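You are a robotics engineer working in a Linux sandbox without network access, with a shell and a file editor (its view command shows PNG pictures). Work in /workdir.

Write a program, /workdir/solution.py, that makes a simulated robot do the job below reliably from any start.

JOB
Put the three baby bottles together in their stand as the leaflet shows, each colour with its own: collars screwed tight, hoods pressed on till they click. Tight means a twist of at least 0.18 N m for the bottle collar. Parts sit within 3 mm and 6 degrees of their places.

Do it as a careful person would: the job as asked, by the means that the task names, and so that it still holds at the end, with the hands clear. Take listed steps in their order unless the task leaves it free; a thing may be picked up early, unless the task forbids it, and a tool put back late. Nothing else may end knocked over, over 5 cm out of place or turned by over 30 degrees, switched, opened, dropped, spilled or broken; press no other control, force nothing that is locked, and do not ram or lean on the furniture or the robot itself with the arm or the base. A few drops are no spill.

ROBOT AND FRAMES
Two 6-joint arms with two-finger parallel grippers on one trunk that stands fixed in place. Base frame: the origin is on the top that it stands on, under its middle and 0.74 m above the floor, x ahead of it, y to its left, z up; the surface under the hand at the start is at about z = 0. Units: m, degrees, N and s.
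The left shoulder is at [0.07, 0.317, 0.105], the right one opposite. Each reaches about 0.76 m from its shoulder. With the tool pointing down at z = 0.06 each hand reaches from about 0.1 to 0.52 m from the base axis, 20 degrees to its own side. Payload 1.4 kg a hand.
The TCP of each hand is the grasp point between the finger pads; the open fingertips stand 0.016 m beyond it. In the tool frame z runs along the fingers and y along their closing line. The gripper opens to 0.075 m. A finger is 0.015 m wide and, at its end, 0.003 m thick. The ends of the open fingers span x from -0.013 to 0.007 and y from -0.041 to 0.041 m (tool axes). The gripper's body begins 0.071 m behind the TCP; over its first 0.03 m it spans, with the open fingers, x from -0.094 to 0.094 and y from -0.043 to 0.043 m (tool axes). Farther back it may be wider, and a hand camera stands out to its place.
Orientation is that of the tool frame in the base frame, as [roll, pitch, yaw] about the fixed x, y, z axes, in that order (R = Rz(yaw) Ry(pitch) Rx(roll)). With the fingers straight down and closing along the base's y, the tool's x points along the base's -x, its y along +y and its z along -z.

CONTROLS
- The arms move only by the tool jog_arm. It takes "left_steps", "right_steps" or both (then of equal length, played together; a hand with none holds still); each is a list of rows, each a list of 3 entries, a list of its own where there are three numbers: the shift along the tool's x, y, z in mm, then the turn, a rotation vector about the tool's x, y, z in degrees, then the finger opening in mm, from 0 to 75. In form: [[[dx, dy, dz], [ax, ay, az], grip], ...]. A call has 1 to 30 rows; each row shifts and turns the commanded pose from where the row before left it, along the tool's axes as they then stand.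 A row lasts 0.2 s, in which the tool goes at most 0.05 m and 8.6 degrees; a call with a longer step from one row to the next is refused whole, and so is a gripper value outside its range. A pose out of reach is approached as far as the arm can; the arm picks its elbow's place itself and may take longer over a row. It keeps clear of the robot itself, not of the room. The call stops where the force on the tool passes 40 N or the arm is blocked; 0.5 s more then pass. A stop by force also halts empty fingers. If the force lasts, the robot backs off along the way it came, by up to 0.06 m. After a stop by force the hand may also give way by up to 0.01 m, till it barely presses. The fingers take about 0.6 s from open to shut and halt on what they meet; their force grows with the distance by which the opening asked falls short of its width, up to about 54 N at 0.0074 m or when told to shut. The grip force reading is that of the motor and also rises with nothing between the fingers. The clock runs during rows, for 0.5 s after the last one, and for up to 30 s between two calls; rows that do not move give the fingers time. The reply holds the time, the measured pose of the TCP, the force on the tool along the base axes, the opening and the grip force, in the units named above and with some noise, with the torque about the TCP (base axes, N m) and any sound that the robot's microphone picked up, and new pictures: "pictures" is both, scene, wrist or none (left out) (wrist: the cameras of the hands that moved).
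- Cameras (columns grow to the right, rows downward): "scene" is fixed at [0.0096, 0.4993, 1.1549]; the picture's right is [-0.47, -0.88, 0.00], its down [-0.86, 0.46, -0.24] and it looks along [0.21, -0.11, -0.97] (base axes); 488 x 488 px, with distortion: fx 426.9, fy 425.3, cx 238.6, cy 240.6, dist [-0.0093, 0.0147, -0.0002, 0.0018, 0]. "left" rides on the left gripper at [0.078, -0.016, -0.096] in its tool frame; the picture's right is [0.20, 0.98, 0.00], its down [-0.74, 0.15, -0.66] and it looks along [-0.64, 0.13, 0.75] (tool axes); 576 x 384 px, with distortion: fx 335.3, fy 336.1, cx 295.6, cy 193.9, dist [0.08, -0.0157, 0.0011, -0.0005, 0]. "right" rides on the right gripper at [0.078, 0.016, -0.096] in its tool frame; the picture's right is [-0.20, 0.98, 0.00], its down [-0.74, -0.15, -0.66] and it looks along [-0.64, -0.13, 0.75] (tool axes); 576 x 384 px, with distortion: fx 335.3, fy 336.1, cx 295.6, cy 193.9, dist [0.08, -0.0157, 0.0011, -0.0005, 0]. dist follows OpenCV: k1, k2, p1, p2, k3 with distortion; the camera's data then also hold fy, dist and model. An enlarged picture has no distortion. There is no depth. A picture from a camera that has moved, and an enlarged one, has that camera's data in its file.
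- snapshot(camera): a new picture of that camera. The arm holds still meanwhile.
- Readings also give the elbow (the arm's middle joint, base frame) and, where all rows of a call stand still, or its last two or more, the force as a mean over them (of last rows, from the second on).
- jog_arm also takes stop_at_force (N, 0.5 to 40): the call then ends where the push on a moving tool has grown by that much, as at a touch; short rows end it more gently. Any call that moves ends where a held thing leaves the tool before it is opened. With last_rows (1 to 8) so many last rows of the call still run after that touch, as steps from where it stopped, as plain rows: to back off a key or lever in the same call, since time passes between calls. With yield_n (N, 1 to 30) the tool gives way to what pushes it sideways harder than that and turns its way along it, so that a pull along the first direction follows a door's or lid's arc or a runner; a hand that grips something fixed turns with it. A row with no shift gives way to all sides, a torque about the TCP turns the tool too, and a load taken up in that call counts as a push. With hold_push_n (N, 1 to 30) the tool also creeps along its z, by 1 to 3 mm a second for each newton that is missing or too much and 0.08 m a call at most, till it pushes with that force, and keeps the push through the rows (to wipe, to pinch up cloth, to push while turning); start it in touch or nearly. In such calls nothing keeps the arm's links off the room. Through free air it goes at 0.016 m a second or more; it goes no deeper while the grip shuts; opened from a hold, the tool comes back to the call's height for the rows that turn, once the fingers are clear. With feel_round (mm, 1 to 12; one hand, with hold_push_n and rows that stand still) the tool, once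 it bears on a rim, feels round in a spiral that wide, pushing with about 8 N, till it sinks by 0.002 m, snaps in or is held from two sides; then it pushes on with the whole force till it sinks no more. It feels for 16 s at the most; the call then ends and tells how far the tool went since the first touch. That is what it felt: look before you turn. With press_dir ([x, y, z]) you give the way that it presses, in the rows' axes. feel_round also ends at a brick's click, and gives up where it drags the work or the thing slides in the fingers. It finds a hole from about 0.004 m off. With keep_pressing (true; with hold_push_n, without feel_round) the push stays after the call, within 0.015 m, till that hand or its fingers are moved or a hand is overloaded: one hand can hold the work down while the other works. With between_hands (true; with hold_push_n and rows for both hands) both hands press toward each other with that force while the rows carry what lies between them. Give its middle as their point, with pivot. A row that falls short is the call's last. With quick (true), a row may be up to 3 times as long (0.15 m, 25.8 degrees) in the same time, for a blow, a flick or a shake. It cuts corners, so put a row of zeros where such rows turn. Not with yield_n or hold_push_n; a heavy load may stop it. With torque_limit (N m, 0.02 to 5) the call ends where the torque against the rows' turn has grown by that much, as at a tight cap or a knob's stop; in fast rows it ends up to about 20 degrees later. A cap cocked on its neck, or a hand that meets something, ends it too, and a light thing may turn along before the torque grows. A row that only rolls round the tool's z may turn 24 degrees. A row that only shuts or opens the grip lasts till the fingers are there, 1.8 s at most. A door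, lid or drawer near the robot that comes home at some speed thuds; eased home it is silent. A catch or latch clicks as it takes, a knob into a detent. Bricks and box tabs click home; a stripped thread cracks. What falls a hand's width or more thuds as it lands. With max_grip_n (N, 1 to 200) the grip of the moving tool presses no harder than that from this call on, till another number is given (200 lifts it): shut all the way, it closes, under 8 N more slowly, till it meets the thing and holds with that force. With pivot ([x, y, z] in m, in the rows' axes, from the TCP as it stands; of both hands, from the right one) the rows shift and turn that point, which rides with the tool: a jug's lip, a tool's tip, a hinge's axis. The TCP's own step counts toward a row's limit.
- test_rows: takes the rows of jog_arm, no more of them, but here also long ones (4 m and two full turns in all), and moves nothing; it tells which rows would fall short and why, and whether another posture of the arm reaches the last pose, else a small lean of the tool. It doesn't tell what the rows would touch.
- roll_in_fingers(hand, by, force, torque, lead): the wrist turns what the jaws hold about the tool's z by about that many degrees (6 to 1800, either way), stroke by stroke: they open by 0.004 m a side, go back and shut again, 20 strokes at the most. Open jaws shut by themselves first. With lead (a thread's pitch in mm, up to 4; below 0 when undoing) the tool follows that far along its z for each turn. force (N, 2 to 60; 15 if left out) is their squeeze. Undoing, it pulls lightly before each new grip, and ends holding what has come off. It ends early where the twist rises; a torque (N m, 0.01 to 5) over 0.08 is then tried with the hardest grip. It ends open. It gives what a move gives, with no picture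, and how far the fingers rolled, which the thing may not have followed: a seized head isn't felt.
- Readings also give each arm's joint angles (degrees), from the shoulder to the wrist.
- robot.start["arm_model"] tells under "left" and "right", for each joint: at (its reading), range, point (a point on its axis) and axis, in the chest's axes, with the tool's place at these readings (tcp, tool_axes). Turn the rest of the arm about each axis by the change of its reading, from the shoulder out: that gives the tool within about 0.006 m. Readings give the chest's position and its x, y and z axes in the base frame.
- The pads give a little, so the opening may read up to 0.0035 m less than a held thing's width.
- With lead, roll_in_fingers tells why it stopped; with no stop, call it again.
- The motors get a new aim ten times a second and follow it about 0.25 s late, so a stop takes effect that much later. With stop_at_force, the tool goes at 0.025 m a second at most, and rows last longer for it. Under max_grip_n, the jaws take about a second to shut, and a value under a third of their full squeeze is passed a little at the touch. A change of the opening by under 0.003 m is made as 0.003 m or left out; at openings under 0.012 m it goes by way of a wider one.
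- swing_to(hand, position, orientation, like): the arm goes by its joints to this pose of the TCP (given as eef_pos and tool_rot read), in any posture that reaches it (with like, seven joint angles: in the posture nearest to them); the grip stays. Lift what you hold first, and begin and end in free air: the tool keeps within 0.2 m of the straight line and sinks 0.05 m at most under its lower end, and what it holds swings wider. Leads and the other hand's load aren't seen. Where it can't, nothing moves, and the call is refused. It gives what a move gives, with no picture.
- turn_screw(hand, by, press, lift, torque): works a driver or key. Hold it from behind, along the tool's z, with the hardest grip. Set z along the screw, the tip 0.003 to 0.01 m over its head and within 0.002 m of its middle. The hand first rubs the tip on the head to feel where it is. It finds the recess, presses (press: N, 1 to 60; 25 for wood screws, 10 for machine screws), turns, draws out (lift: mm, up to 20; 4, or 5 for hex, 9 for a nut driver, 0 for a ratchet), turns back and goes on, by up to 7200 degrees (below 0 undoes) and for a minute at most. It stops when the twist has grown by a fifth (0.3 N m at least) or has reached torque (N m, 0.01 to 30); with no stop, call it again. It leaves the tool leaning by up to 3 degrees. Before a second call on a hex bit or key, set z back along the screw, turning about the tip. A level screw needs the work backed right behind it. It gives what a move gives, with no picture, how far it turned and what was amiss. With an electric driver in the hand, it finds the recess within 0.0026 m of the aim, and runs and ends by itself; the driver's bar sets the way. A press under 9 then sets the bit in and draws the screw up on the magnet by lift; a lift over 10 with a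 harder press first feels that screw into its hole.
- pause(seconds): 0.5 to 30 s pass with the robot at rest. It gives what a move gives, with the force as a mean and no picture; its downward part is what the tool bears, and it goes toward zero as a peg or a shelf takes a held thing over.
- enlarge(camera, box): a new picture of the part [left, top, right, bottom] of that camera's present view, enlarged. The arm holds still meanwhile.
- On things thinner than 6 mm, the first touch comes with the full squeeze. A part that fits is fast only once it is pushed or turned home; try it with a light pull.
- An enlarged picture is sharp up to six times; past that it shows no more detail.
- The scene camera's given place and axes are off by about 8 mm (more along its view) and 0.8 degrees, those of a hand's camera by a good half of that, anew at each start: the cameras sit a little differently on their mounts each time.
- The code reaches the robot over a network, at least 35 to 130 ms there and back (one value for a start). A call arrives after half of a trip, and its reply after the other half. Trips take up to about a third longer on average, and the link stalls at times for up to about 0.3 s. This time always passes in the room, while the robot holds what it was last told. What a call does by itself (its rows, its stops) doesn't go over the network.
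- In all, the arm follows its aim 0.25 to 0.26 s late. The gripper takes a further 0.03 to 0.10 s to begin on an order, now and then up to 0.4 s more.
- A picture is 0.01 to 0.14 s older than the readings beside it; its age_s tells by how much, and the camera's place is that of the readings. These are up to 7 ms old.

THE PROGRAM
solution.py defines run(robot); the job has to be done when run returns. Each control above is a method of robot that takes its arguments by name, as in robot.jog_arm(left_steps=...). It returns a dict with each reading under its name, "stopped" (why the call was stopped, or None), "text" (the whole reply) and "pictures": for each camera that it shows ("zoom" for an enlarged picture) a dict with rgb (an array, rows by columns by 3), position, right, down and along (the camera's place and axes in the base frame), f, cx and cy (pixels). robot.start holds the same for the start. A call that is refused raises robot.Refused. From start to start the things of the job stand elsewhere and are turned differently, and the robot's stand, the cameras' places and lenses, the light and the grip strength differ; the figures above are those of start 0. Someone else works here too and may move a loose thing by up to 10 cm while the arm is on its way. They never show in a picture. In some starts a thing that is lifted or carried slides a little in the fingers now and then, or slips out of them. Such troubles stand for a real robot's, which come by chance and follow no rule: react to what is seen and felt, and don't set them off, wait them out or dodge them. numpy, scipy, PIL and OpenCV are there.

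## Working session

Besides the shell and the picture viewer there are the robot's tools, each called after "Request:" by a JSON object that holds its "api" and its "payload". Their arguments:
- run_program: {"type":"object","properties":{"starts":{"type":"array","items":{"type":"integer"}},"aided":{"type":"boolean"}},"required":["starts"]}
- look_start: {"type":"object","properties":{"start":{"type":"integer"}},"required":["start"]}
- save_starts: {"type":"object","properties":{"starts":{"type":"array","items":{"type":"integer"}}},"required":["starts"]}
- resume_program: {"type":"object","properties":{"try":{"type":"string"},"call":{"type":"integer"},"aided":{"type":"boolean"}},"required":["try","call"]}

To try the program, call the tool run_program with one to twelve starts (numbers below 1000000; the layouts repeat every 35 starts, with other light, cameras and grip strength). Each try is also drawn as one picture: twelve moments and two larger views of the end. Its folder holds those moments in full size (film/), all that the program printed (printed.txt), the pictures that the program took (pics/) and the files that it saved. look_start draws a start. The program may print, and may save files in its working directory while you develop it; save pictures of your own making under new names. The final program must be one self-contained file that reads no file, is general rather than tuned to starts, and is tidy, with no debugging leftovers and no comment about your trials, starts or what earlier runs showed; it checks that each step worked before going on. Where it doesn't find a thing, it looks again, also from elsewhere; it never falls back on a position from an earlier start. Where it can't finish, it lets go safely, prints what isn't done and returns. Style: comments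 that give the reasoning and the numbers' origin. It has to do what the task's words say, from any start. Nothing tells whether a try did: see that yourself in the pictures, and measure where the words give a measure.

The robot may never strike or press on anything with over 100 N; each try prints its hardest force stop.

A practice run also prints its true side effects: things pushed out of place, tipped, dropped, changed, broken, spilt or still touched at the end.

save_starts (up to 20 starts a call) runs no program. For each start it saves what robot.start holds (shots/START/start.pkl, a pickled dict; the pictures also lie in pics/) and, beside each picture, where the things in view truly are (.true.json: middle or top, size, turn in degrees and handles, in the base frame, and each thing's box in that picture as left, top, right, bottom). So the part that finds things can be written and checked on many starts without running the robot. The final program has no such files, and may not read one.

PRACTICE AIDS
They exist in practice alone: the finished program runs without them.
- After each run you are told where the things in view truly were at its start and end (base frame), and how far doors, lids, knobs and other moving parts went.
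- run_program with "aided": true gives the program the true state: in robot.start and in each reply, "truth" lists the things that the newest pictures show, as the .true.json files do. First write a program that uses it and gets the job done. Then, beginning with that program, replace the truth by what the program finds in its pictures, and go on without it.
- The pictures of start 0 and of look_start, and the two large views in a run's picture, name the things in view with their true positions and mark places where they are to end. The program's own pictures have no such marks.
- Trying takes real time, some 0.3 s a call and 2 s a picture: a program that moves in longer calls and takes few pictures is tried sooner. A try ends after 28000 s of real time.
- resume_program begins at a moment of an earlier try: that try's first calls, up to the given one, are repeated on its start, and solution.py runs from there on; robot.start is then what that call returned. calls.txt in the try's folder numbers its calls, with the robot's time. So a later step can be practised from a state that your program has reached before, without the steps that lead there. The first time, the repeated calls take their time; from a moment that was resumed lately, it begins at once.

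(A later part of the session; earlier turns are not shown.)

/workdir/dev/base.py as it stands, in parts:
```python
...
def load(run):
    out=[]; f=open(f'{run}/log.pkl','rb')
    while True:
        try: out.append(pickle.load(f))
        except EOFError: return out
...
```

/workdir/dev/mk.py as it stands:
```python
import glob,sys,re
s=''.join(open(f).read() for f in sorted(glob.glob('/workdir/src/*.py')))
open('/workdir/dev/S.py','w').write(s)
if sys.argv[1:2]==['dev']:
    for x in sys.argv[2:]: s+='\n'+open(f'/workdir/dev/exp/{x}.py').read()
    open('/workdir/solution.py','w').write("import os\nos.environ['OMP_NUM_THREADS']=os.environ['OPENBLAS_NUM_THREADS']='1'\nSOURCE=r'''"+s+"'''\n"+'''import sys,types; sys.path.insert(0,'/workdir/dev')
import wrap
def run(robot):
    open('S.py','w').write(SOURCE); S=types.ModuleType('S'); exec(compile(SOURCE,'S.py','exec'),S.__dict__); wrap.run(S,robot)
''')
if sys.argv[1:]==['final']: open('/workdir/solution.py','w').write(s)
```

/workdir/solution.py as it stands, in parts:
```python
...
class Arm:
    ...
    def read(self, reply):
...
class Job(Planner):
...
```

View /workdir/runs/065_start2113/film.png

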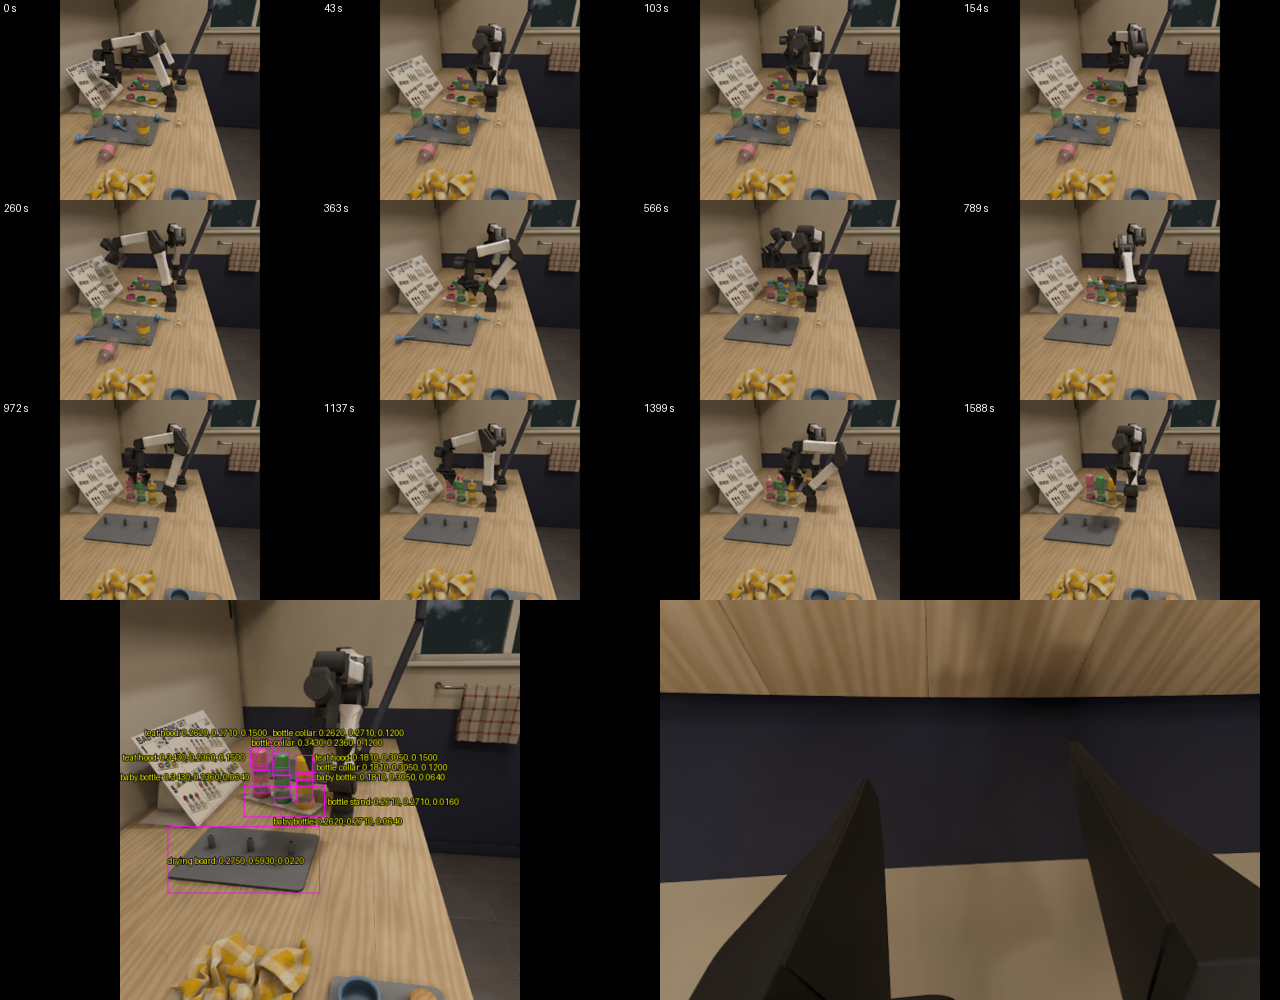

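View /workdir/runs/065_start2060/film.png

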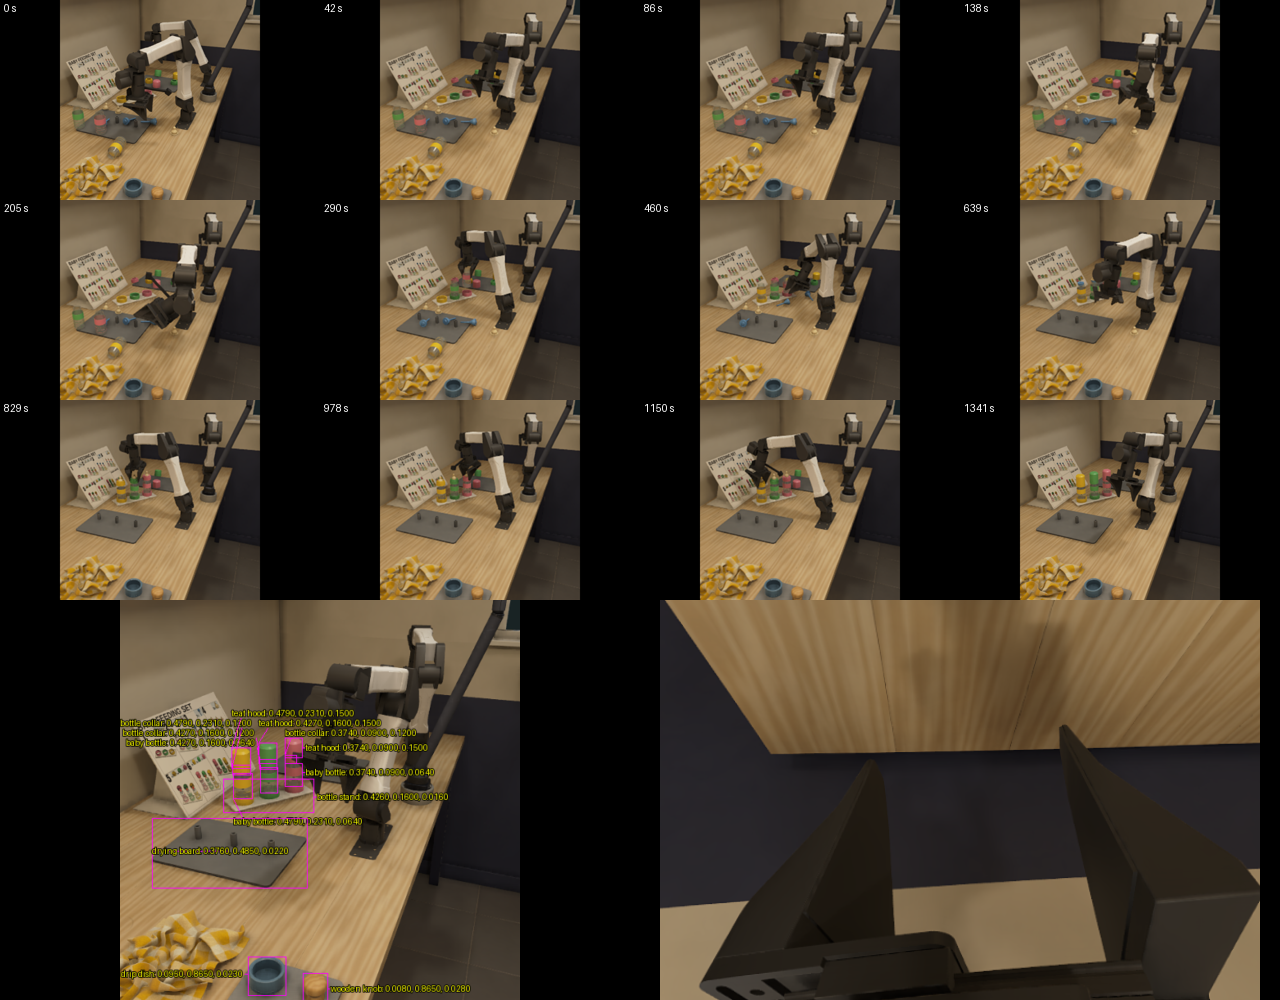

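```bash
cd /workdir; ls dev/exp; cat dev/exp/drop.py; cat dev/wrap.py
```

```text
askew.py
bybase.py
deny.py
doubt.py
drop.py
escape.py
guard.py
noise.py
plate.py
poke.py
shove.py
squash.py
stand.py
stop.py

_run=run
class Dropper:
    def __init__(s,robot): s.r=robot; s.start=robot.start; s.Refused=robot.Refused; s.on=False; s.rng=np.random.default_rng(); s.count=0
    def snapshot(s,**k): return s.r.snapshot(**k)
    def jog_arm(s,**k):
        key=[x for x in k if x.endswith('_steps')][0]; rows=k[key]
        if not(s.on and len(rows)>5 and s.count<4 and s.rng.random()<.2): return s.r.jog_arm(**k)
        s.count+=1; i=s.rng.integers(0,len(rows)-3); w=min(75,1000*s.on.opening+14); print('DROP',s.on.load,'row',i,'of',len(rows))
        s.r.jog_arm(**{key:rows[:i]+[[a,b,w] for a,b,_ in rows[i:i+2]]})
        d=dict(s.r.jog_arm(**{key:[[[0,0,0],[0,0,0],rows[0][2]]]*3})); d['stopped']='dropped on purpose'; return d
def run(robot):
    D=Dropper(robot); follow=Arm.follow
    def follow_(self,corners):
        D.on=self.load and self
        try: follow(self,corners)
        finally: D.on=False
    Arm.follow=follow_; _run(D)
"dev wrapper: logs calls, sightings and truth comparisons"
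import os,sys,time,traceback,pickle,builtins
import numpy as np
from base import Log
HALF=dict(bottle=.055,vent=.0415,teat=.0185,collar=.0135,hood=.0235,ring=.0115)
def plain(t): return (t.kind,t.colour,t.place.copy(),t.axis.copy(),t.dent.copy())
def instrument(S,r,out,looks):
    np.set_printoptions(precision=2,suppress=True,linewidth=220)
    import cv2; cv2.setNumThreads(1)
    G={}
    def w(*a): out.write(f'[{r.n} {r.last["time_s"]:.0f}s] '+' '.join(map(str,a))+'\n'); out.flush()
    def pr(*a):
        w(*a)
        if str(a[0]).startswith(('trouble','given','not done')):
            G['troubles']=G.get('troubles',0)+1
            if G['troubles']<3 and str(a[0]).startswith('trouble'): builtins.print(r.n,str(a[0])[9:90])
    S.print=pr
    def truth(t):
        p=t.carried(*t.holder.pose()) if t.holder else t; c=p.at(HALF[t.kind])
        o=[x for x in r.last.get('truth',[]) if x['name'].split()[-1]==t.kind]
        if not o: return ''
        x=min(o,key=lambda x:S.norm(x['centre']-c)); e=(c-x['centre'])*1000
        return f' e({e[0]:.1f},{e[1]:.1f},{e[2]:.1f}) t{S.deg(np.arccos(p.axis[2])):.0f}/{x.get("tilt",0)}' if S.norm(e)<60 else ''
    fit=S.fit; track=S.World.track; study=S.World.study
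    def fit_(view,guess,cov,others=(),*a):
        s=fit(view,guess,cov,others,*a); G.setdefault('fits',[]).append((guess,s,others)); G.setdefault('covs',[]).append(cov); return s
    def track_(self,view,thing):
        G['fits']=[]; G['covs']=[]; s=track(self,view,thing); G['seen'].append((thing,s,*G['fits'][0])); g,f,o=G['fits'][0]
        G['rec'].append(dict(guess=plain(g),cov=G['covs'][0],fit=f and plain(f.thing),score=f and f.score,share=f and f.share,others=[plain(x) for x in o],res=s,held=bool(thing.holder),seated=thing.seated)); return s
    def study_(self,view,*a):
        G['seen']=[]; G['rec']=[]; before=list(self.things); shown=study(self,view,*a); f=sys._getframe(1); names=[]
        while f and len(names)<4 and f.f_code.co_name not in('assemble','run'): names.append(f.f_code.co_name); f=f.f_back
        w('  look',view.arm.side[0],view.n if view.n!=r.n else '','<'.join([x for x in names[1:] if x not in('g','add_part')][:2]),' '.join(f'{t.colour[0]}{t.kind[0]}{"*"*bool(t.holder)}{s.score*100:.0f}/{s.share*10:.0f}{"" if sc else "!" if sc==0 else "?"}'+(truth(t) if (t.holder or t is G.get("part") or t is G.get("top")) and t in self.things else '') for t,sc,g,s,o in G['seen'] if s and s.share>.25),
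          *[f'+{t}{t.middle()}' for t in self.things if t not in before],*[f'-{t}' for t in before if t not in self.things])
        a=view.arm; pickle.dump(dict(n=view.n,side=a.side,faults=a.faults,mount=a.mount,wood=a.wood,motors=view.motors,slack=view.slack,opening=view.opening,rec=G['rec'],where=names[1:],things=[(plain(t),t.holder and t.holder.side,t.seated,t.credit) for t in self.things]),looks); looks.flush()
        return shown
    vi=S.View.__init__
    def vi_(self,*a): vi(self,*a); self.n=r.n
    S.View.__init__=vi_
    play=S.Arm.play
    def play_(self,aims,*a,**k):
        aims=list(aims); rec=dict(side=self.side,n=r.n+1,aim0=self.aim.copy(),m0=self.motors.copy(),aims=np.array(aims),k=k,by=sys._getframe(1).f_code.co_name,rest=k.get('rest',2))
        x=play(self,aims,*a,**k); rec.update(aim1=self.aim.copy(),m1=self.motors.copy(),ok=x,F=self.reading('ft_force')); pickle.dump(rec,plays); plays.flush()
        if 'torque_limit' in k: w('  turn F',rec['F'],'T',self.reading('ft_torque'),'STOP'*('torque' in self.halt) or self.halt[:60],self.heard[-40:])
        if rec['by']=='push_down' and k.get('rest')==3: w('  press F',rec['F'],self.halt[:60],self.heard[-40:])
        return x
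    S.Arm.play=play_; plays=open(os.path.dirname(os.path.abspath(looks.name))+'/plays.pkl','wb')
    route=S.route
    def route_(arm,q1,room,*a):
        t=time.process_time(); ok=False
        try: x=route(arm,q1,room,*a); ok=x; return x
        finally:
            t=time.process_time()-t
            if not ok or len(ok)>1: pickle.dump(dict(n=r.n,side=arm.side,q0=arm.posture(),q1=q1,foot=arm.foot(),balls=arm.balls(),faults=arm.faults,room=room.__dict__,way=ok,t=t),open('routes.pkl','ab'))
    S.route=route_
    S.fit=fit_; S.World.track=track_; S.World.study=study_
    def trace(name,fn):
        f=getattr(S.Job,name)
        def g(self,*a,**k):
            t=time.process_time(); G['job']=self; fn(self,a,None); x=f(self,*a,**k); fn(self,a,(x,time.process_time()-t)); return x
        setattr(S.Job,name,g)
    def cg(s,a,x):
        G['part']=a[0]; G['top']=a[1][-1]
        if x and x[0]: (arm,grip,R,sp),t=x; len(a)>2 or w("grip"+" SNUG"*(sp<.01),a[0],a[0].middle(),'axis',a[0].axis,arm.side,'lean',round(S.lean_of(grip)),'h',round(1000*S.height_of(grip)),'q',S.deg(S.inverse(arm.foot(),*S.tool_for(grip,a[0].place,a[0].axis,R))).round(),f'{t:.1f}s')
    trace('choose_grip',cg)
    trace('choose_push',lambda s,a,x: x and w('nudge',a[0],a[0].middle(),'axis',a[0].axis,x[0][0].side,'from',x[0][2],'to',x[0][3],'z',x[0][1][:,2],f'{x[1]:.1f}s'))
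    trace('push_down',lambda s,a,x: x or a[0].seated or w('tap',a[0]))
    trace('back_out',lambda s,a,x: w('back_out',a[0].pose()[0]))
    trace('put',lambda s,a,x: x or w('put',a[0].load,'lean',round(S.lean_of(a[0].load)),'open',a[0].opening,'q',S.deg(S.inverse(a[0].foot(),*S.tool_for(a[0].load,S.seat_of(a[1],a[0].load.kind),S.UP,a[2]))).round()))
    trace('set_down',lambda s,a,x: x or w('set_down',a[0].load))
    def lg(s,a,x):
        if not x: p,R=a[0].pose(); l=a[0].load; w('let_go off',(p+R@l.place-a[1])*1000,'F',a[0].reading('ft_force'),(a[0].reply['stopped'] or '')[:50])
    trace('let_go',lg)
    def st(s,a,x):
        t=G['part']=s.on_top(a[0])
        if x and t: base=S.base_of(a[0],t.kind); w('sits',bool(x[0]),(t.middle()-base.at(S.HANDLING[t.kind].seat+S.MIDDLE[t.kind]))*1000,'tilt',round(S.deg(np.arccos(t.axis[2])),1))
        elif x: w('sits: gone')
    trace('sitting',st)
    trace('review',lambda s,a,x: w('review',a[0][-1],'done' if x else '',a[0][0].place))
    def cs(s,a,x):
        G['part']=a[0][-1]
        if x: w('stroke',x[0][0].side,round(S.lean_of(x[0][1])),S.deg(x[0][2]))
    trace('choose_stroke',cs)
    trace('survey',lambda s,a,x: x and w('survey',f'{x[1]:.0f}s cpu','leaflet',np.array(s.leaflet),'pegs',np.array(s.pegs).ravel(),'missing',s.world.missing(),len(s.world.things)))
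    trace('survey',lambda s,a,x: x and pickle.dump(dict(means=[np.float16(s.table.mean(i)) for i in range(3)],leaflet=s.leaflet,pegs=s.pegs,things=[plain(t) for t in s.world.things]),open('table.pkl','wb')))
    return G
def run(S,robot):
    r=Log(robot); t0=time.time(); out=open('trace.txt','w'); G=instrument(S,r,out,open('looks.pkl','wb'))
    try: S.run(r)
    except Exception: traceback.print_exc(file=out); traceback.print_exc(limit=-3,file=sys.stdout)
    import resource; j=G.get('job'); print('END',j and [j.stage(s) for s in j.stacks.values()],'MB',resource.getrusage(0).ru_maxrss//1024,'troubles',G.get('troubles',0),'calls',r.n,'robot',round(r.last['time_s']),'wall',round(time.time()-t0),'cpu',round(time.process_time()))
```

```bash
cd /workdir; python3 - <<'E'
s=open('dev/exp/drop.py').read()
s=s.replace("s.count<4 and s.rng.random()<.2","s.count<3 and s.on.load.kind=='teat' and s.rng.random()<.6").replace("s.rng.integers(0,len(rows)-3)","s.rng.integers(0,max(1,(len(rows)-3)//2))")
s+='''
_steps=Job.open_steps
Job.open_steps=lambda self:[x for x in _steps(self) if x[0]<4]
'''
open('dev/exp/dropteat.py','w').write(s)
print([(n,n%35) for n in (3005,3040,3023,3032,3003,3010)])
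E
python3 dev/mk.py dev dropteat; head -c 300 solution.py
```

```text
[(3005, 30), (3040, 30), (3023, 13), (3032, 22), (3003, 28), (3010, 0)]
import os
os.environ['OMP_NUM_THREADS']=os.environ['OPENBLAS_NUM_THREADS']='1'
SOURCE=r'''"""Assembles three baby bottles in their stand: bottle, vent, teat, collar (screwed tight), hood (clicked).

The arms' readings are degrees off and their joints are soft, while the fits leave 1 to 2 mm. So
ever
```

Request:
{"api": "run_program", "payload": {"starts": [3005,3040,3023,3032,3003,3010], "aided": true}}

```text
start 3005: the program ran to its end; ended at 1183 s after 636 calls; force stops 0; side effects: none; picture: runs/066_start3005/film.png
truly, at the start (base frame, m): bottle stand middle [0.425, 0.161, 0.016], turned 54.0 degrees; baby bottle middle [0.401, 0.582, 0.063], turned 147.0 degrees; bottle vent middle [0.225, 0.418, 0.016], turned -77.0 degrees; bottle teat middle [0.079, 0.451, 0.019], turned 138.0 degrees; baby bottle middle [0.527, 0.578, 0.063], turned 23.0 degrees; bottle vent middle [0.317, 0.441, 0.02], turned 148.0 degrees; bottle teat middle [0.423, 0.371, 0.027], turned -95.0 degrees; baby bottle middle [0.259, 0.687, 0.026], turned 6.0 degrees; bottle vent middle [0.424, 0.5, 0.02], turned 162.0 degrees; bottle teat middle [0.512, 0.354, 0.024], turned 147.0 degrees; bottle collar middle [0.547, -0.094, 0.02], turned -153.0 degrees; teat hood middle [0.365, -0.062, 0.032], turned -158.0 degrees; bottle collar middle [0.268, -0.153, 0.022], turned -19.0 degrees; teat hood middle [0.438, -0.28, 0.029], turned 169.0 degrees; bottle collar middle [0.446, -0.118, 0.022], turned 120.0 degrees; teat hood middle [0.286, -0.262, 0.032], turned 175.0 degrees
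truly, at the end (base frame, m): bottle stand middle [0.425, 0.161, 0.016], turned 54.0 degrees; baby bottle middle [0.373, 0.09, 0.064], turned 14.0 degrees; bottle vent middle [0.426, 0.161, 0.091], turned 58.0 degrees; bottle teat middle [0.426, 0.16, 0.147], turned -75.0 degrees; baby bottle middle [0.425, 0.161, 0.064], turned -29.0 degrees; bottle vent middle [0.477, 0.231, 0.091], turned 31.0 degrees; bottle teat middle [0.477, 0.231, 0.147], turned 21.0 degrees; baby bottle middle [0.477, 0.232, 0.064], turned -116.0 degrees; bottle vent middle [0.373, 0.09, 0.091], turned 22.0 degrees; bottle teat middle [0.373, 0.089, 0.147], turned -88.0 degrees; bottle collar middle [0.547, -0.094, 0.02], turned -153.0 degrees; teat hood middle [0.365, -0.062, 0.032], turned -158.0 degrees; bottle collar middle [0.268, -0.153, 0.022], turned -19.0 degrees; teat hood middle [0.438, -0.28, 0.029], turned 169.0 degrees; bottle collar middle [0.446, -0.118, 0.022], turned 120.0 degrees; teat hood middle [0.286, -0.262, 0.032], turned 175.0 degrees
321 the left arm was dropped on purpose
340 the left arm was dropped on purpose
END [4.0, 4.0, 4.0] MB 247 troubles 9 calls 636 robot 1183 wall 1156 cpu 161

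start 3040: the program ran to its end; ended at 1141 s after 603 calls; force stops 0; side effects: none; picture: runs/066_start3040/film.png
truly, at the start (base frame, m): bottle stand middle [0.425, 0.161, 0.016], turned 54.0 degrees; baby bottle middle [0.401, 0.582, 0.063], turned 147.0 degrees; bottle vent middle [0.225, 0.418, 0.016], turned -77.0 degrees; bottle teat middle [0.079, 0.451, 0.019], turned 138.0 degrees; baby bottle middle [0.527, 0.578, 0.063], turned 23.0 degrees; bottle vent middle [0.317, 0.441, 0.02], turned 148.0 degrees; bottle teat middle [0.423, 0.371, 0.027], turned -95.0 degrees; baby bottle middle [0.259, 0.687, 0.026], turned 6.0 degrees; bottle vent middle [0.424, 0.5, 0.02], turned 162.0 degrees; bottle teat middle [0.512, 0.354, 0.024], turned 147.0 degrees; bottle collar middle [0.547, -0.094, 0.02], turned -153.0 degrees; teat hood middle [0.365, -0.062, 0.032], turned -158.0 degrees; bottle collar middle [0.268, -0.153, 0.022], turned -19.0 degrees; teat hood middle [0.438, -0.28, 0.029], turned 169.0 degrees; bottle collar middle [0.446, -0.118, 0.022], turned 120.0 degrees; teat hood middle [0.286, -0.262, 0.032], turned 175.0 degrees
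truly, at the end (base frame, m): bottle stand middle [0.425, 0.161, 0.016], turned 54.0 degrees; bottle teat middle [0.425, 0.16, 0.147], turned -149.0 degrees; baby bottle middle [0.425, 0.161, 0.064], turned -28.0 degrees; bottle vent middle [0.426, 0.161, 0.091], turned -10.0 degrees; baby bottle middle [0.478, 0.232, 0.064], turned -116.0 degrees; bottle vent middle [0.478, 0.231, 0.091], turned 26.0 degrees; bottle teat middle [0.478, 0.231, 0.147], turned -86.0 degrees; bottle collar middle [0.547, -0.094, 0.02], turned -153.0 degrees; teat hood middle [0.365, -0.062, 0.032], turned -158.0 degrees; bottle collar middle [0.268, -0.153, 0.022], turned -19.0 degrees; teat hood middle [0.438, -0.28, 0.029], turned 169.0 degrees; bottle collar middle [0.446, -0.118, 0.022], turned 120.0 degrees; teat hood middle [0.286, -0.262, 0.032], turned 175.0 degrees; drying board middle [0.383, 0.486, 0.022], turned -90.0 degrees; drip dish middle [0.095, 0.865, 0.023], turned -90.0 degrees; wooden knob middle [0.008, 0.865, 0.028], turned -90.0 degrees
316 the beige teat has slipped
332 the left arm was dropped on purpose
END [4.0, 4.0, 4.0] MB 242 troubles 12 calls 603 robot 1141 wall 1135 cpu 175

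start 3023: the program ran to its end; ended at 1402 s after 829 calls; force stops 2, the hardest at 40 N; side effects: none; picture: runs/066_start3023/film.png
truly, at the start (base frame, m): bottle stand middle [0.262, 0.272, 0.016], turned 158.0 degrees; baby bottle middle [0.279, 0.787, 0.026], turned 178.0 degrees; bottle vent middle [0.096, 0.506, 0.017], turned 108.0 degrees; bottle teat middle [0.008, 0.533, 0.019], turned -7.0 degrees; baby bottle middle [0.417, 0.588, 0.063], turned -80.0 degrees; bottle vent middle [0.29, 0.613, 0.02], turned 73.0 degrees; bottle teat middle [0.339, 0.524, 0.027], turned -27.0 degrees; baby bottle middle [0.156, 0.69, 0.063], turned -60.0 degrees; bottle vent middle [0.419, 0.712, 0.016], turned 115.0 degrees; bottle teat middle [0.261, 0.454, 0.022], turned 102.0 degrees; bottle collar middle [0.379, 0.067, 0.019], turned 9.0 degrees; teat hood middle [0.363, -0.143, 0.032], turned 111.0 degrees; teat hood middle [0.373, -0.011, 0.032], turned 168.0 degrees; bottle collar middle [0.283, 0.03, 0.022], turned 83.0 degrees; teat hood middle [0.102, -0.104, 0.032], turned 49.0 degrees; leaflet middle [0.557, 0.262, 0.133], turned -92.0 degrees
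truly, at the end (base frame, m): bottle stand middle [0.262, 0.272, 0.016], turned 158.0 degrees; baby bottle middle [0.344, 0.239, 0.064], turned -170.0 degrees; bottle vent middle [0.18, 0.306, 0.091], turned -161.0 degrees; bottle teat middle [0.345, 0.239, 0.147], turned -43.0 degrees; baby bottle middle [0.262, 0.272, 0.064], turned 179.0 degrees; bottle vent middle [0.261, 0.272, 0.091], turned 161.0 degrees; bottle teat middle [0.262, 0.272, 0.147], turned -73.0 degrees; baby bottle middle [0.18, 0.306, 0.064], turned -80.0 degrees; bottle vent middle [0.344, 0.239, 0.091], turned 136.0 degrees; bottle teat middle [0.181, 0.305, 0.147], turned -88.0 degrees; bottle collar middle [0.379, 0.067, 0.019], turned 9.0 degrees; teat hood middle [0.363, -0.143, 0.032], turned 111.0 degrees; teat hood middle [0.373, -0.011, 0.032], turned 168.0 degrees; bottle collar middle [0.283, 0.03, 0.022], turned 83.0 degrees; teat hood middle [0.102, -0.104, 0.032], turned 49.0 degrees; drying board middle [0.276, 0.593, 0.022], turned -92.0 degrees
335 the right arm was out of reach
368 the right arm was stopped in row 7 (right hand): the held thing left the tool; th
END [4.0, 4.0, 4.0] MB 240 troubles 9 calls 829 robot 1402 wall 1393 cpu 131

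start 3032: the program ran to its end; ended at 1265 s after 794 calls; force stops 0; side effects: none; picture: runs/066_start3032/film.png
truly, at the start (base frame, m): bottle stand middle [0.321, 0.164, 0.016], turned -140.0 degrees; baby bottle middle [0.325, 0.55, 0.063], turned -90.0 degrees; bottle vent middle [0.061, 0.587, 0.012], turned -23.0 degrees; bottle teat middle [0.254, 0.537, 0.027], turned 132.0 degrees; baby bottle middle [0.451, 0.392, 0.063], turned 135.0 degrees; bottle vent middle [0.37, 0.459, 0.02], turned -143.0 degrees; bottle teat middle [0.437, 0.574, 0.027], turned 78.0 degrees; baby bottle middle [0.092, 0.455, 0.055], turned -28.0 degrees; bottle vent middle [0.299, 0.372, 0.016], turned 132.0 degrees; bottle teat middle [0.339, 0.622, 0.023], turned -141.0 degrees; bottle collar middle [0.393, -0.261, 0.022], turned 83.0 degrees; teat hood middle [0.492, -0.143, 0.03], turned 65.0 degrees; bottle collar middle [0.154, -0.111, 0.02], turned 135.0 degrees; teat hood middle [0.396, -0.165, 0.032], turned -150.0 degrees; bottle collar middle [0.307, -0.016, 0.019], turned 97.0 degrees; teat hood middle [0.211, -0.234, 0.032], turned 55.0 degrees
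truly, at the end (base frame, m): bottle stand middle [0.321, 0.164, 0.016], turned -140.0 degrees; baby bottle middle [0.388, 0.22, 0.064], turned -129.0 degrees; bottle vent middle [0.321, 0.164, 0.091], turned 131.0 degrees; bottle teat middle [0.253, 0.108, 0.147], turned 89.0 degrees; baby bottle middle [0.321, 0.164, 0.064], turned 94.0 degrees; bottle vent middle [0.253, 0.108, 0.091], turned -1.0 degrees; bottle teat middle [0.321, 0.164, 0.147], turned -7.0 degrees; baby bottle middle [0.253, 0.108, 0.064], turned -158.0 degrees; bottle vent middle [0.388, 0.22, 0.091], turned 42.0 degrees; bottle teat middle [0.388, 0.22, 0.147], turned 142.0 degrees; bottle collar middle [0.393, -0.261, 0.022], turned 83.0 degrees; teat hood middle [0.492, -0.143, 0.03], turned 65.0 degrees; bottle collar middle [0.154, -0.111, 0.02], turned 135.0 degrees; teat hood middle [0.396, -0.165, 0.032], turned -150.0 degrees; bottle collar middle [0.307, -0.016, 0.019], turned 97.0 degrees; teat hood middle [0.211, -0.234, 0.032], turned 55.0 degrees
293 the left arm was dropped on purpose
309 the left arm was dropped on purpose
END [4.0, 4.0, 4.0] MB 232 troubles 10 calls 794 robot 1265 wall 1263 cpu 111

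start 3003: the program ran to its end; ended at 773 s after 453 calls; force stops 0; side effects: none; picture: runs/066_start3003/film.png
truly, at the start (base frame, m): bottle stand middle [0.279, 0.203, 0.016], turned -174.0 degrees; baby bottle middle [0.25, 0.711, 0.063], turned 0.0 degrees; bottle vent middle [0.064, 0.676, 0.012], turned 92.0 degrees; bottle teat middle [0.134, 0.564, 0.027], turned -35.0 degrees; baby bottle middle [0.368, 0.7, 0.063], turned 17.0 degrees; bottle vent middle [0.227, 0.582, 0.02], turned 145.0 degrees; bottle teat middle [0.448, 0.532, 0.019], turned -101.0 degrees; baby bottle middle [0.15, 0.642, 0.063], turned -13.0 degrees; bottle vent middle [0.206, 0.477, 0.016], turned 90.0 degrees; bottle teat middle [0.325, 0.493, 0.027], turned 151.0 degrees; bottle collar middle [0.293, 0.083, 0.019], turned -130.0 degrees; teat hood middle [0.284, -0.144, 0.032], turned 56.0 degrees; bottle collar middle [0.139, -0.176, 0.022], turned 12.0 degrees; teat hood middle [0.409, -0.109, 0.032], turned 50.0 degrees; teat hood middle [0.105, -0.059, 0.032], turned -165.0 degrees; leaflet middle [0.565, 0.25, 0.133], turned -88.0 degrees
truly, at the end (base frame, m): bottle stand middle [0.279, 0.203, 0.016], turned -174.0 degrees; baby bottle middle [0.367, 0.212, 0.064], turned -99.0 degrees; bottle vent middle [0.192, 0.194, 0.091], turned 66.0 degrees; bottle teat middle [0.279, 0.204, 0.147], turned -129.0 degrees; baby bottle middle [0.279, 0.203, 0.064], turned -47.0 degrees; bottle vent middle [0.279, 0.204, 0.091], turned 150.0 degrees; bottle teat middle [0.192, 0.194, 0.147], turned -166.0 degrees; baby bottle middle [0.192, 0.195, 0.064], turned -93.0 degrees; bottle vent middle [0.367, 0.211, 0.091], turned 29.0 degrees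; bottle teat middle [0.367, 0.211, 0.147], turned 73.0 degrees; bottle collar middle [0.293, 0.083, 0.019], turned -130.0 degrees; teat hood middle [0.284, -0.144, 0.032], turned 56.0 degrees; bottle collar middle [0.139, -0.176, 0.022], turned 12.0 degrees; teat hood middle [0.409, -0.109, 0.032], turned 50.0 degrees; bottle collar middle [0.276, -0.032, 0.022], turned 159.0 degrees; teat hood middle [0.105, -0.059, 0.032], turned -165.0 degrees
325 the left arm was dropped on purpose
365 the left arm was dropped on purpose
END [4.0, 4.0, 4.0] MB 237 troubles 6 calls 453 robot 774 wall 731 cpu 63

start 3010: the program ran to its end; ended at 791 s after 448 calls; force stops 0; side effects: none; picture: runs/066_start3010/film.png
truly, at the start (base frame, m): bottle stand middle [0.337, 0.267, 0.016], turned 121.0 degrees; baby bottle middle [0.331, 0.673, 0.063], turned 135.0 degrees; bottle vent middle [0.236, 0.507, 0.02], turned -145.0 degrees; bottle teat middle [0.188, 0.723, 0.023], turned -23.0 degrees; baby bottle middle [0.569, 0.601, 0.026], turned 82.0 degrees; bottle vent middle [0.307, 0.524, 0.02], turned 27.0 degrees; bottle teat middle [0.427, 0.466, 0.027], turned 158.0 degrees; baby bottle middle [0.089, 0.481, 0.055], turned -1.0 degrees; bottle teat middle [0.4, 0.543, 0.027], turned -141.0 degrees; bottle collar middle [0.457, 0.007, 0.022], turned -13.0 degrees; teat hood middle [0.317, -0.183, 0.029], turned 140.0 degrees; bottle collar middle [0.163, -0.026, 0.02], turned 31.0 degrees; teat hood middle [0.405, -0.125, 0.032], turned -81.0 degrees; bottle collar middle [0.325, 0.0, 0.022], turned -107.0 degrees; teat hood middle [0.245, -0.059, 0.032], turned -102.0 degrees; drying board middle [0.325, 0.585, 0.022], turned -90.0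 degrees
truly, at the end (base frame, m): bottle stand middle [0.337, 0.267, 0.016], turned 121.0 degrees; baby bottle middle [0.382, 0.192, 0.064], turned 60.0 degrees; bottle vent middle [0.382, 0.192, 0.091], turned 151.0 degrees; bottle teat middle [0.336, 0.267, 0.147], turned -15.0 degrees; baby bottle middle [0.337, 0.267, 0.064], turned 155.0 degrees; bottle vent middle [0.291, 0.342, 0.091], turned 0.0 degrees; bottle teat middle [0.291, 0.342, 0.147], turned -96.0 degrees; baby bottle middle [0.292, 0.342, 0.064], turned -111.0 degrees; bottle vent middle [0.336, 0.267, 0.091], turned 91.0 degrees; bottle teat middle [0.382, 0.191, 0.147], turned 156.0 degrees; bottle collar middle [0.457, 0.007, 0.022], turned -13.0 degrees; bottle collar middle [0.163, -0.026, 0.02], turned 31.0 degrees; bottle collar middle [0.325, 0.0, 0.022], turned -107.0 degrees; teat hood middle [0.245, -0.059, 0.032], turned -102.0 degrees; drying board middle [0.333, 0.592, 0.022], turned -89.0 degrees
336 the left arm was dropped on purpose
352 the left arm was dropped on purpose
END [4.0, 4.0, 4.0] MB 235 troubles 6 calls 448 robot 791 wall 757 cpu 81
```

```bash
cd /workdir; python3 dev/mk.py final; cmp solution.py old/solution_run065.py && echo restored
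```

```text
restored
```

```bash
cd /workdir; for s in 3023 3010 3040; do echo == $s; grep -v "  look\|let_go\|sits\| put " runs/066_start$s/trace.txt | sed -n '/vent placed/,$p' | cut -c1-230 | tail -42; done
```

```text
== 3023
[468 819s] DROP beige teat row 9 of 24
[470 824s] trouble: the left arm was dropped on purpose
[478 843s] grip beige teat [0.26 0.52 0.02] axis [ 0.01 -0.92 -0.4 ] left lean 85 h 31 q [ 21.  -1. 142.  28. -27. 114.] 0.9s
[490 863s] set_down beige teat
[499 880s] grip beige teat [0.18 0.77 0.01] axis [0.01 0.   1.  ] left lean 25 h 31 q [75. 35. 81. 40.  0.  2.] 0.1s
[509 893s] DROP beige teat row 2 of 16
[511 896s] trouble: the left arm was dropped on purpose
[517 907s] grip beige teat [0.18 0.48 0.02] axis [0.01 0.   1.  ] left lean 20 h 31 q [ 60. -10. 131.  56.  19.  81.] 0.1s
[536 940s] beige teat placed
[542 955s] nudge beige teat [0.23 0.77 0.01] axis [ 0.75  0.51 -0.42] left from [0.23 0.8  0.03] to [0.22 0.75 0.03] z [ 0.49  0.24 -0.84] 0.3s
[554 995s] nudge beige teat [0.25 0.74 0.01] axis [ 0.13  0.92 -0.37] left from [0.26 0.78 0.03] to [0.24 0.72 0.03] z [ 0.55  0.22 -0.8 ] 0.3s
[568 1038s] grip beige teat [0.24 0.73 0.01] axis [ 0.05  0.94 -0.35] left lean 120 h 31 q [ 68.  55.  50.  66.  -3. -18.] 0.3s
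[579 1055s] set_down beige teat
[589 1070s] grip beige teat [0.36 0.36 0.01] axis [ 0.67  0.62 -0.41] left lean 115 h 31 q [ 16.  25. 101.  54.  -0. -27.] 0.4s
[601 1086s] set_down beige teat
[611 1098s] grip beige teat [0.36 0.36 0.01] axis [ 0.66  0.66 -0.37] left lean 110 h 31 q [ 17.  27.  99.  56.   1. -28.] 0.4s
[621 1112s] set_down beige teat
[631 1124s] grip beige teat [0.36 0.36 0.01] axis [ 0.65  0.66 -0.37] left lean 110 h 31 q [ 17.  26.  99.  56.   1. -29.] 0.4s
[640 1137s] set_down beige teat
[650 1149s] grip beige teat [0.36 0.36 0.01] axis [ 0.66  0.66 -0.37] left lean 110 h 31 q [ 17.  26.  99.  56.   1. -29.] 0.4s
[659 1161s] set_down beige teat
[668 1173s] grip beige teat [0.36 0.36 0.01] axis [ 0.65  0.66 -0.37] left lean 110 h 31 q [ 17.  26.  99.  56.   1. -29.] 0.4s
[680 1189s] set_down beige teat
[689 1201s] grip beige teat [0.36 0.36 0.01] axis [ 0.67  0.65 -0.37] left lean 110 h 31 q [ 16.  27.  98.  56.   1. -28.] 0.4s
[698 1214s] set_down beige teat
[709 1228s] grip beige teat [0.36 0.36 0.01] axis [ 0.66  0.66 -0.37] left lean 110 h 31 q [ 17.  26.  99.  56.   1. -28.] 0.4s
[718 1241s] set_down beige teat
[727 1253s] grip beige teat [0.36 0.36 0.01] axis [ 0.66  0.65 -0.37] left lean 110 h 31 q [ 16.  27.  98.  57.   1. -28.] 0.4s
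[736 1266s] set_down beige teat
[746 1279s] grip beige teat [0.36 0.36 0.01] axis [ 0.65  0.66 -0.37] left lean 110 h 31 q [ 17.  26.  99.  56.   1. -28.] 0.4s
[755 1293s] set_down beige teat
[758 1296s] trouble: the left arm was stopped in row 6 (left hand): the held thing left the tool; the commanded pose is now the measured one
[759 1298s] set_down beige teat
[768 1312s] grip beige teat [0.36 0.36 0.01] axis [ 0.91 -0.02 -0.42] left lean 115 h 31 q [ 9. 27. 98. 54.  0. 10.] 0.4s
[777 1326s] set_down beige teat
[786 1339s] grip beige teat [0.36 0.36 0.01] axis [ 0.38  0.85 -0.37] left lean 95 h 31 q [ 24.  34.  91.  67.  11. -40.] 0.6s
[799 1356s] set_down beige teat
[809 1371s] grip beige teat [0.15 0.77 0.01] axis [ 0.01 -0.    1.  ] left lean 25 h 31 q [78. 33. 84. 38.  2.  6.] 0.1s
[828 1397s] beige teat placed
[829 1402s] not done: the green bottle, from fitting the collar on
[829 1402s] not done: the pink bottle, from fitting the collar on
[829 1402s] not done: the yellow bottle, from fitting the collar on
== 3010
[264 494s] blue vent placed
[266 497s] grip blue vent [0.32 0.51 0.02] axis [ 0.65 -0.74  0.19] left lean 55 h 75 q [ 17.  16. 118.  40. -30.  59.] 0.2s
[292 533s] blue vent placed
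[295 540s] grip blue vent [ 0.25 -0.27  0.02] axis [ 0.46 -0.86  0.22] right lean 60 h 75 q [-14.   3. 130.  59. -13.  46.] 0.2s
[320 578s] blue vent placed
[322 582s] grip beige teat [0.4  0.55 0.02] axis [0.01 0.   1.  ] left lean 45 h 31 q [ 36.   9. 124.   3.  -3.  -3.] 0.1s
[334 597s] DROP beige teat row 1 of 13
[336 600s] trouble: the left arm was dropped on purpose
[340 607s] grip beige teat [0.19 0.72 0.02] axis [0.01 0.28 0.96] left lean 30 h 31 q [ 74.  37.  74.  56.  -3. -13.] 0.1s
[350 624s] DROP beige teat row 7 of 19
[352 631s] trouble: the left arm was dropped on purpose
[356 638s] grip beige teat [0.43 0.47 0.02] axis [ 0.01 -0.46  0.89] left lean 25 h 31 q [ 17.  27.  90.  62.  -2. 106.] 0.1s
[376 671s] beige teat placed
[378 675s] grip beige teat [0.35 0.55 0.02] axis [ 0.   -0.01  1.  ] left lean 10 h 31 q [40. 25. 91. 63. 10. 83.] 0.1s
[389 692s] DROP beige teat row 2 of 12
[391 697s] trouble: the left arm was dropped on purpose
[397 710s] grip beige teat [0.41 0.54 0.02] axis [ 0.01 -0.    1.  ] left lean 40 h 31 q [ 33.  11. 118.  12. -10. -12.] 0.1s
[421 746s] beige teat placed
[427 762s] grip beige teat [0.37 0.47 0.02] axis [ 0.01 -0.41  0.91] left lean 25 h 31 q [ 22.  14. 109.  54.   2. 101.] 0.1s
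[447 787s] beige teat placed
[448 791s] not done: the green bottle, from fitting the collar on
[448 791s] not done: the pink bottle, from fitting the collar on
[448 791s] not done: the yellow bottle, from fitting the collar on
== 3040
[316 585s] trouble: the beige teat has slipped
[320 590s] grip beige teat [0.51 0.36 0.01] axis [ 0.01 -0.34  0.94] left lean 35 h 31 q [ 6. 37. 74. 64. 15. 85.] 0.1s
[330 608s] DROP beige teat row 1 of 13
[332 614s] trouble: the left arm was dropped on purpose
[337 624s] grip beige teat [0.08 0.46 0.01] axis [-0.1   0.02  1.  ] left lean 25 h 31 q [  79.  -24.  143.   66.  -19. -100.] 0.1s
[345 640s] trouble: the left arm was stopped in row 4 (left hand): the held thing left the tool; the commanded pose is now the measured one
[347 643s] back_out [0.08 0.45 0.09]
[348 644s] back_out [0.08 0.46 0.14]
[352 655s] nudge beige teat [0.56 0.44 0.02] axis [-0.89 -0.24 -0.38] left from [0.59 0.45 0.03] to [0.54 0.43 0.03] z [ 0.2   0.18 -0.96] 0.3s
[362 677s] grip beige teat [0.43 0.37 0.02] axis [-0.34 -0.03  0.94] left lean 20 h 31 q [ 11.  -3. 135.   9.   4.   5.] 0.1s
[393 734s] beige teat placed
[399 753s] grip beige teat [0.56 0.44 0.01] axis [-0.9  -0.25 -0.35] left lean -80 h 31 q [14. 34. 90. 25. -1. -1.] 0.4s
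[411 769s] set_down beige teat
[411 769s] DROP beige teat row 6 of 18
[413 774s] trouble: the left arm was dropped on purpose
[421 791s] grip beige teat [0.5  0.52 0.02] axis [-0.75  0.54 -0.37] left lean 80 h 31 q [  44.   41.   85.   47.   31. -102.] 1.2s
[432 809s] set_down beige teat
[432 809s] DROP beige teat row 1 of 19
[434 813s] trouble: the left arm was dropped on purpose
[440 824s] grip beige teat [0.5  0.52 0.02] axis [-0.77  0.54 -0.34] left lean 80 h 31 q [  43.   40.   86.   48.   29. -104.] 1.3s
[448 837s] trouble: the grip on the beige teat failed at 10 mm
[450 839s] back_out [0.48 0.54 0.03]
[451 841s] back_out [0.48 0.54 0.07]
[455 856s] grip beige teat [0.5  0.52 0.02] axis [-0.77  0.54 -0.34] left lean 95 h 31 q [  38.   41.   78.   57.   14. -107.] 1.3s
[465 870s] set_down beige teat
[468 877s] trouble: the left arm was stopped in row 6 (left hand): the held thing left the tool; the commanded pose is now the measured one
[469 878s] set_down beige teat
[481 900s] grip beige teat [0.38 0.65 0.01] axis [0.01 0.01 1.  ] left lean 25 h 31 q [47. 30. 88. 38.  0.  1.] 0.1s
[509 943s] beige teat placed
[545 1027s] grip beige teat [0.08 0.46 0.01] axis [0.02 0.01 1.  ] left lean 20 h 31 q [ 91. -23. 142.  66.  18. 102.] 0.1s
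[548 1034s] trouble: the beige teat is no longer where it was
[555 1054s] grip beige teat [0.03 0.44 0.01] axis [-0.02  0.02  1.  ] left lean -25 h 31 q [102.  10. 125.  71.  -2.   6.] 1.8s
[565 1072s] set_down beige teat
[569 1082s] trouble: the left arm was stopped in row 5 (left hand): the held thing left the tool; the commanded pose is now the measured one
[570 1084s] back_out [0.27 0.18 0.04]
[571 1085s] back_out [0.27 0.18 0.09]
[571 1085s] set_down beige teat
[581 1107s] grip beige teat [0.27 0.18 0.01] axis [ 0.02 -0.    1.  ] left lean 20 h 31 q [-37.  -6. 130.  51. -19. -74.] 0.2s
[602 1136s] beige teat placed
[603 1141s] not done: the green bottle, from fitting the collar on
[603 1141s] not done: the pink bottle, from fitting the collar on
[603 1141s] not done: the yellow bottle, from fitting the collar on
```

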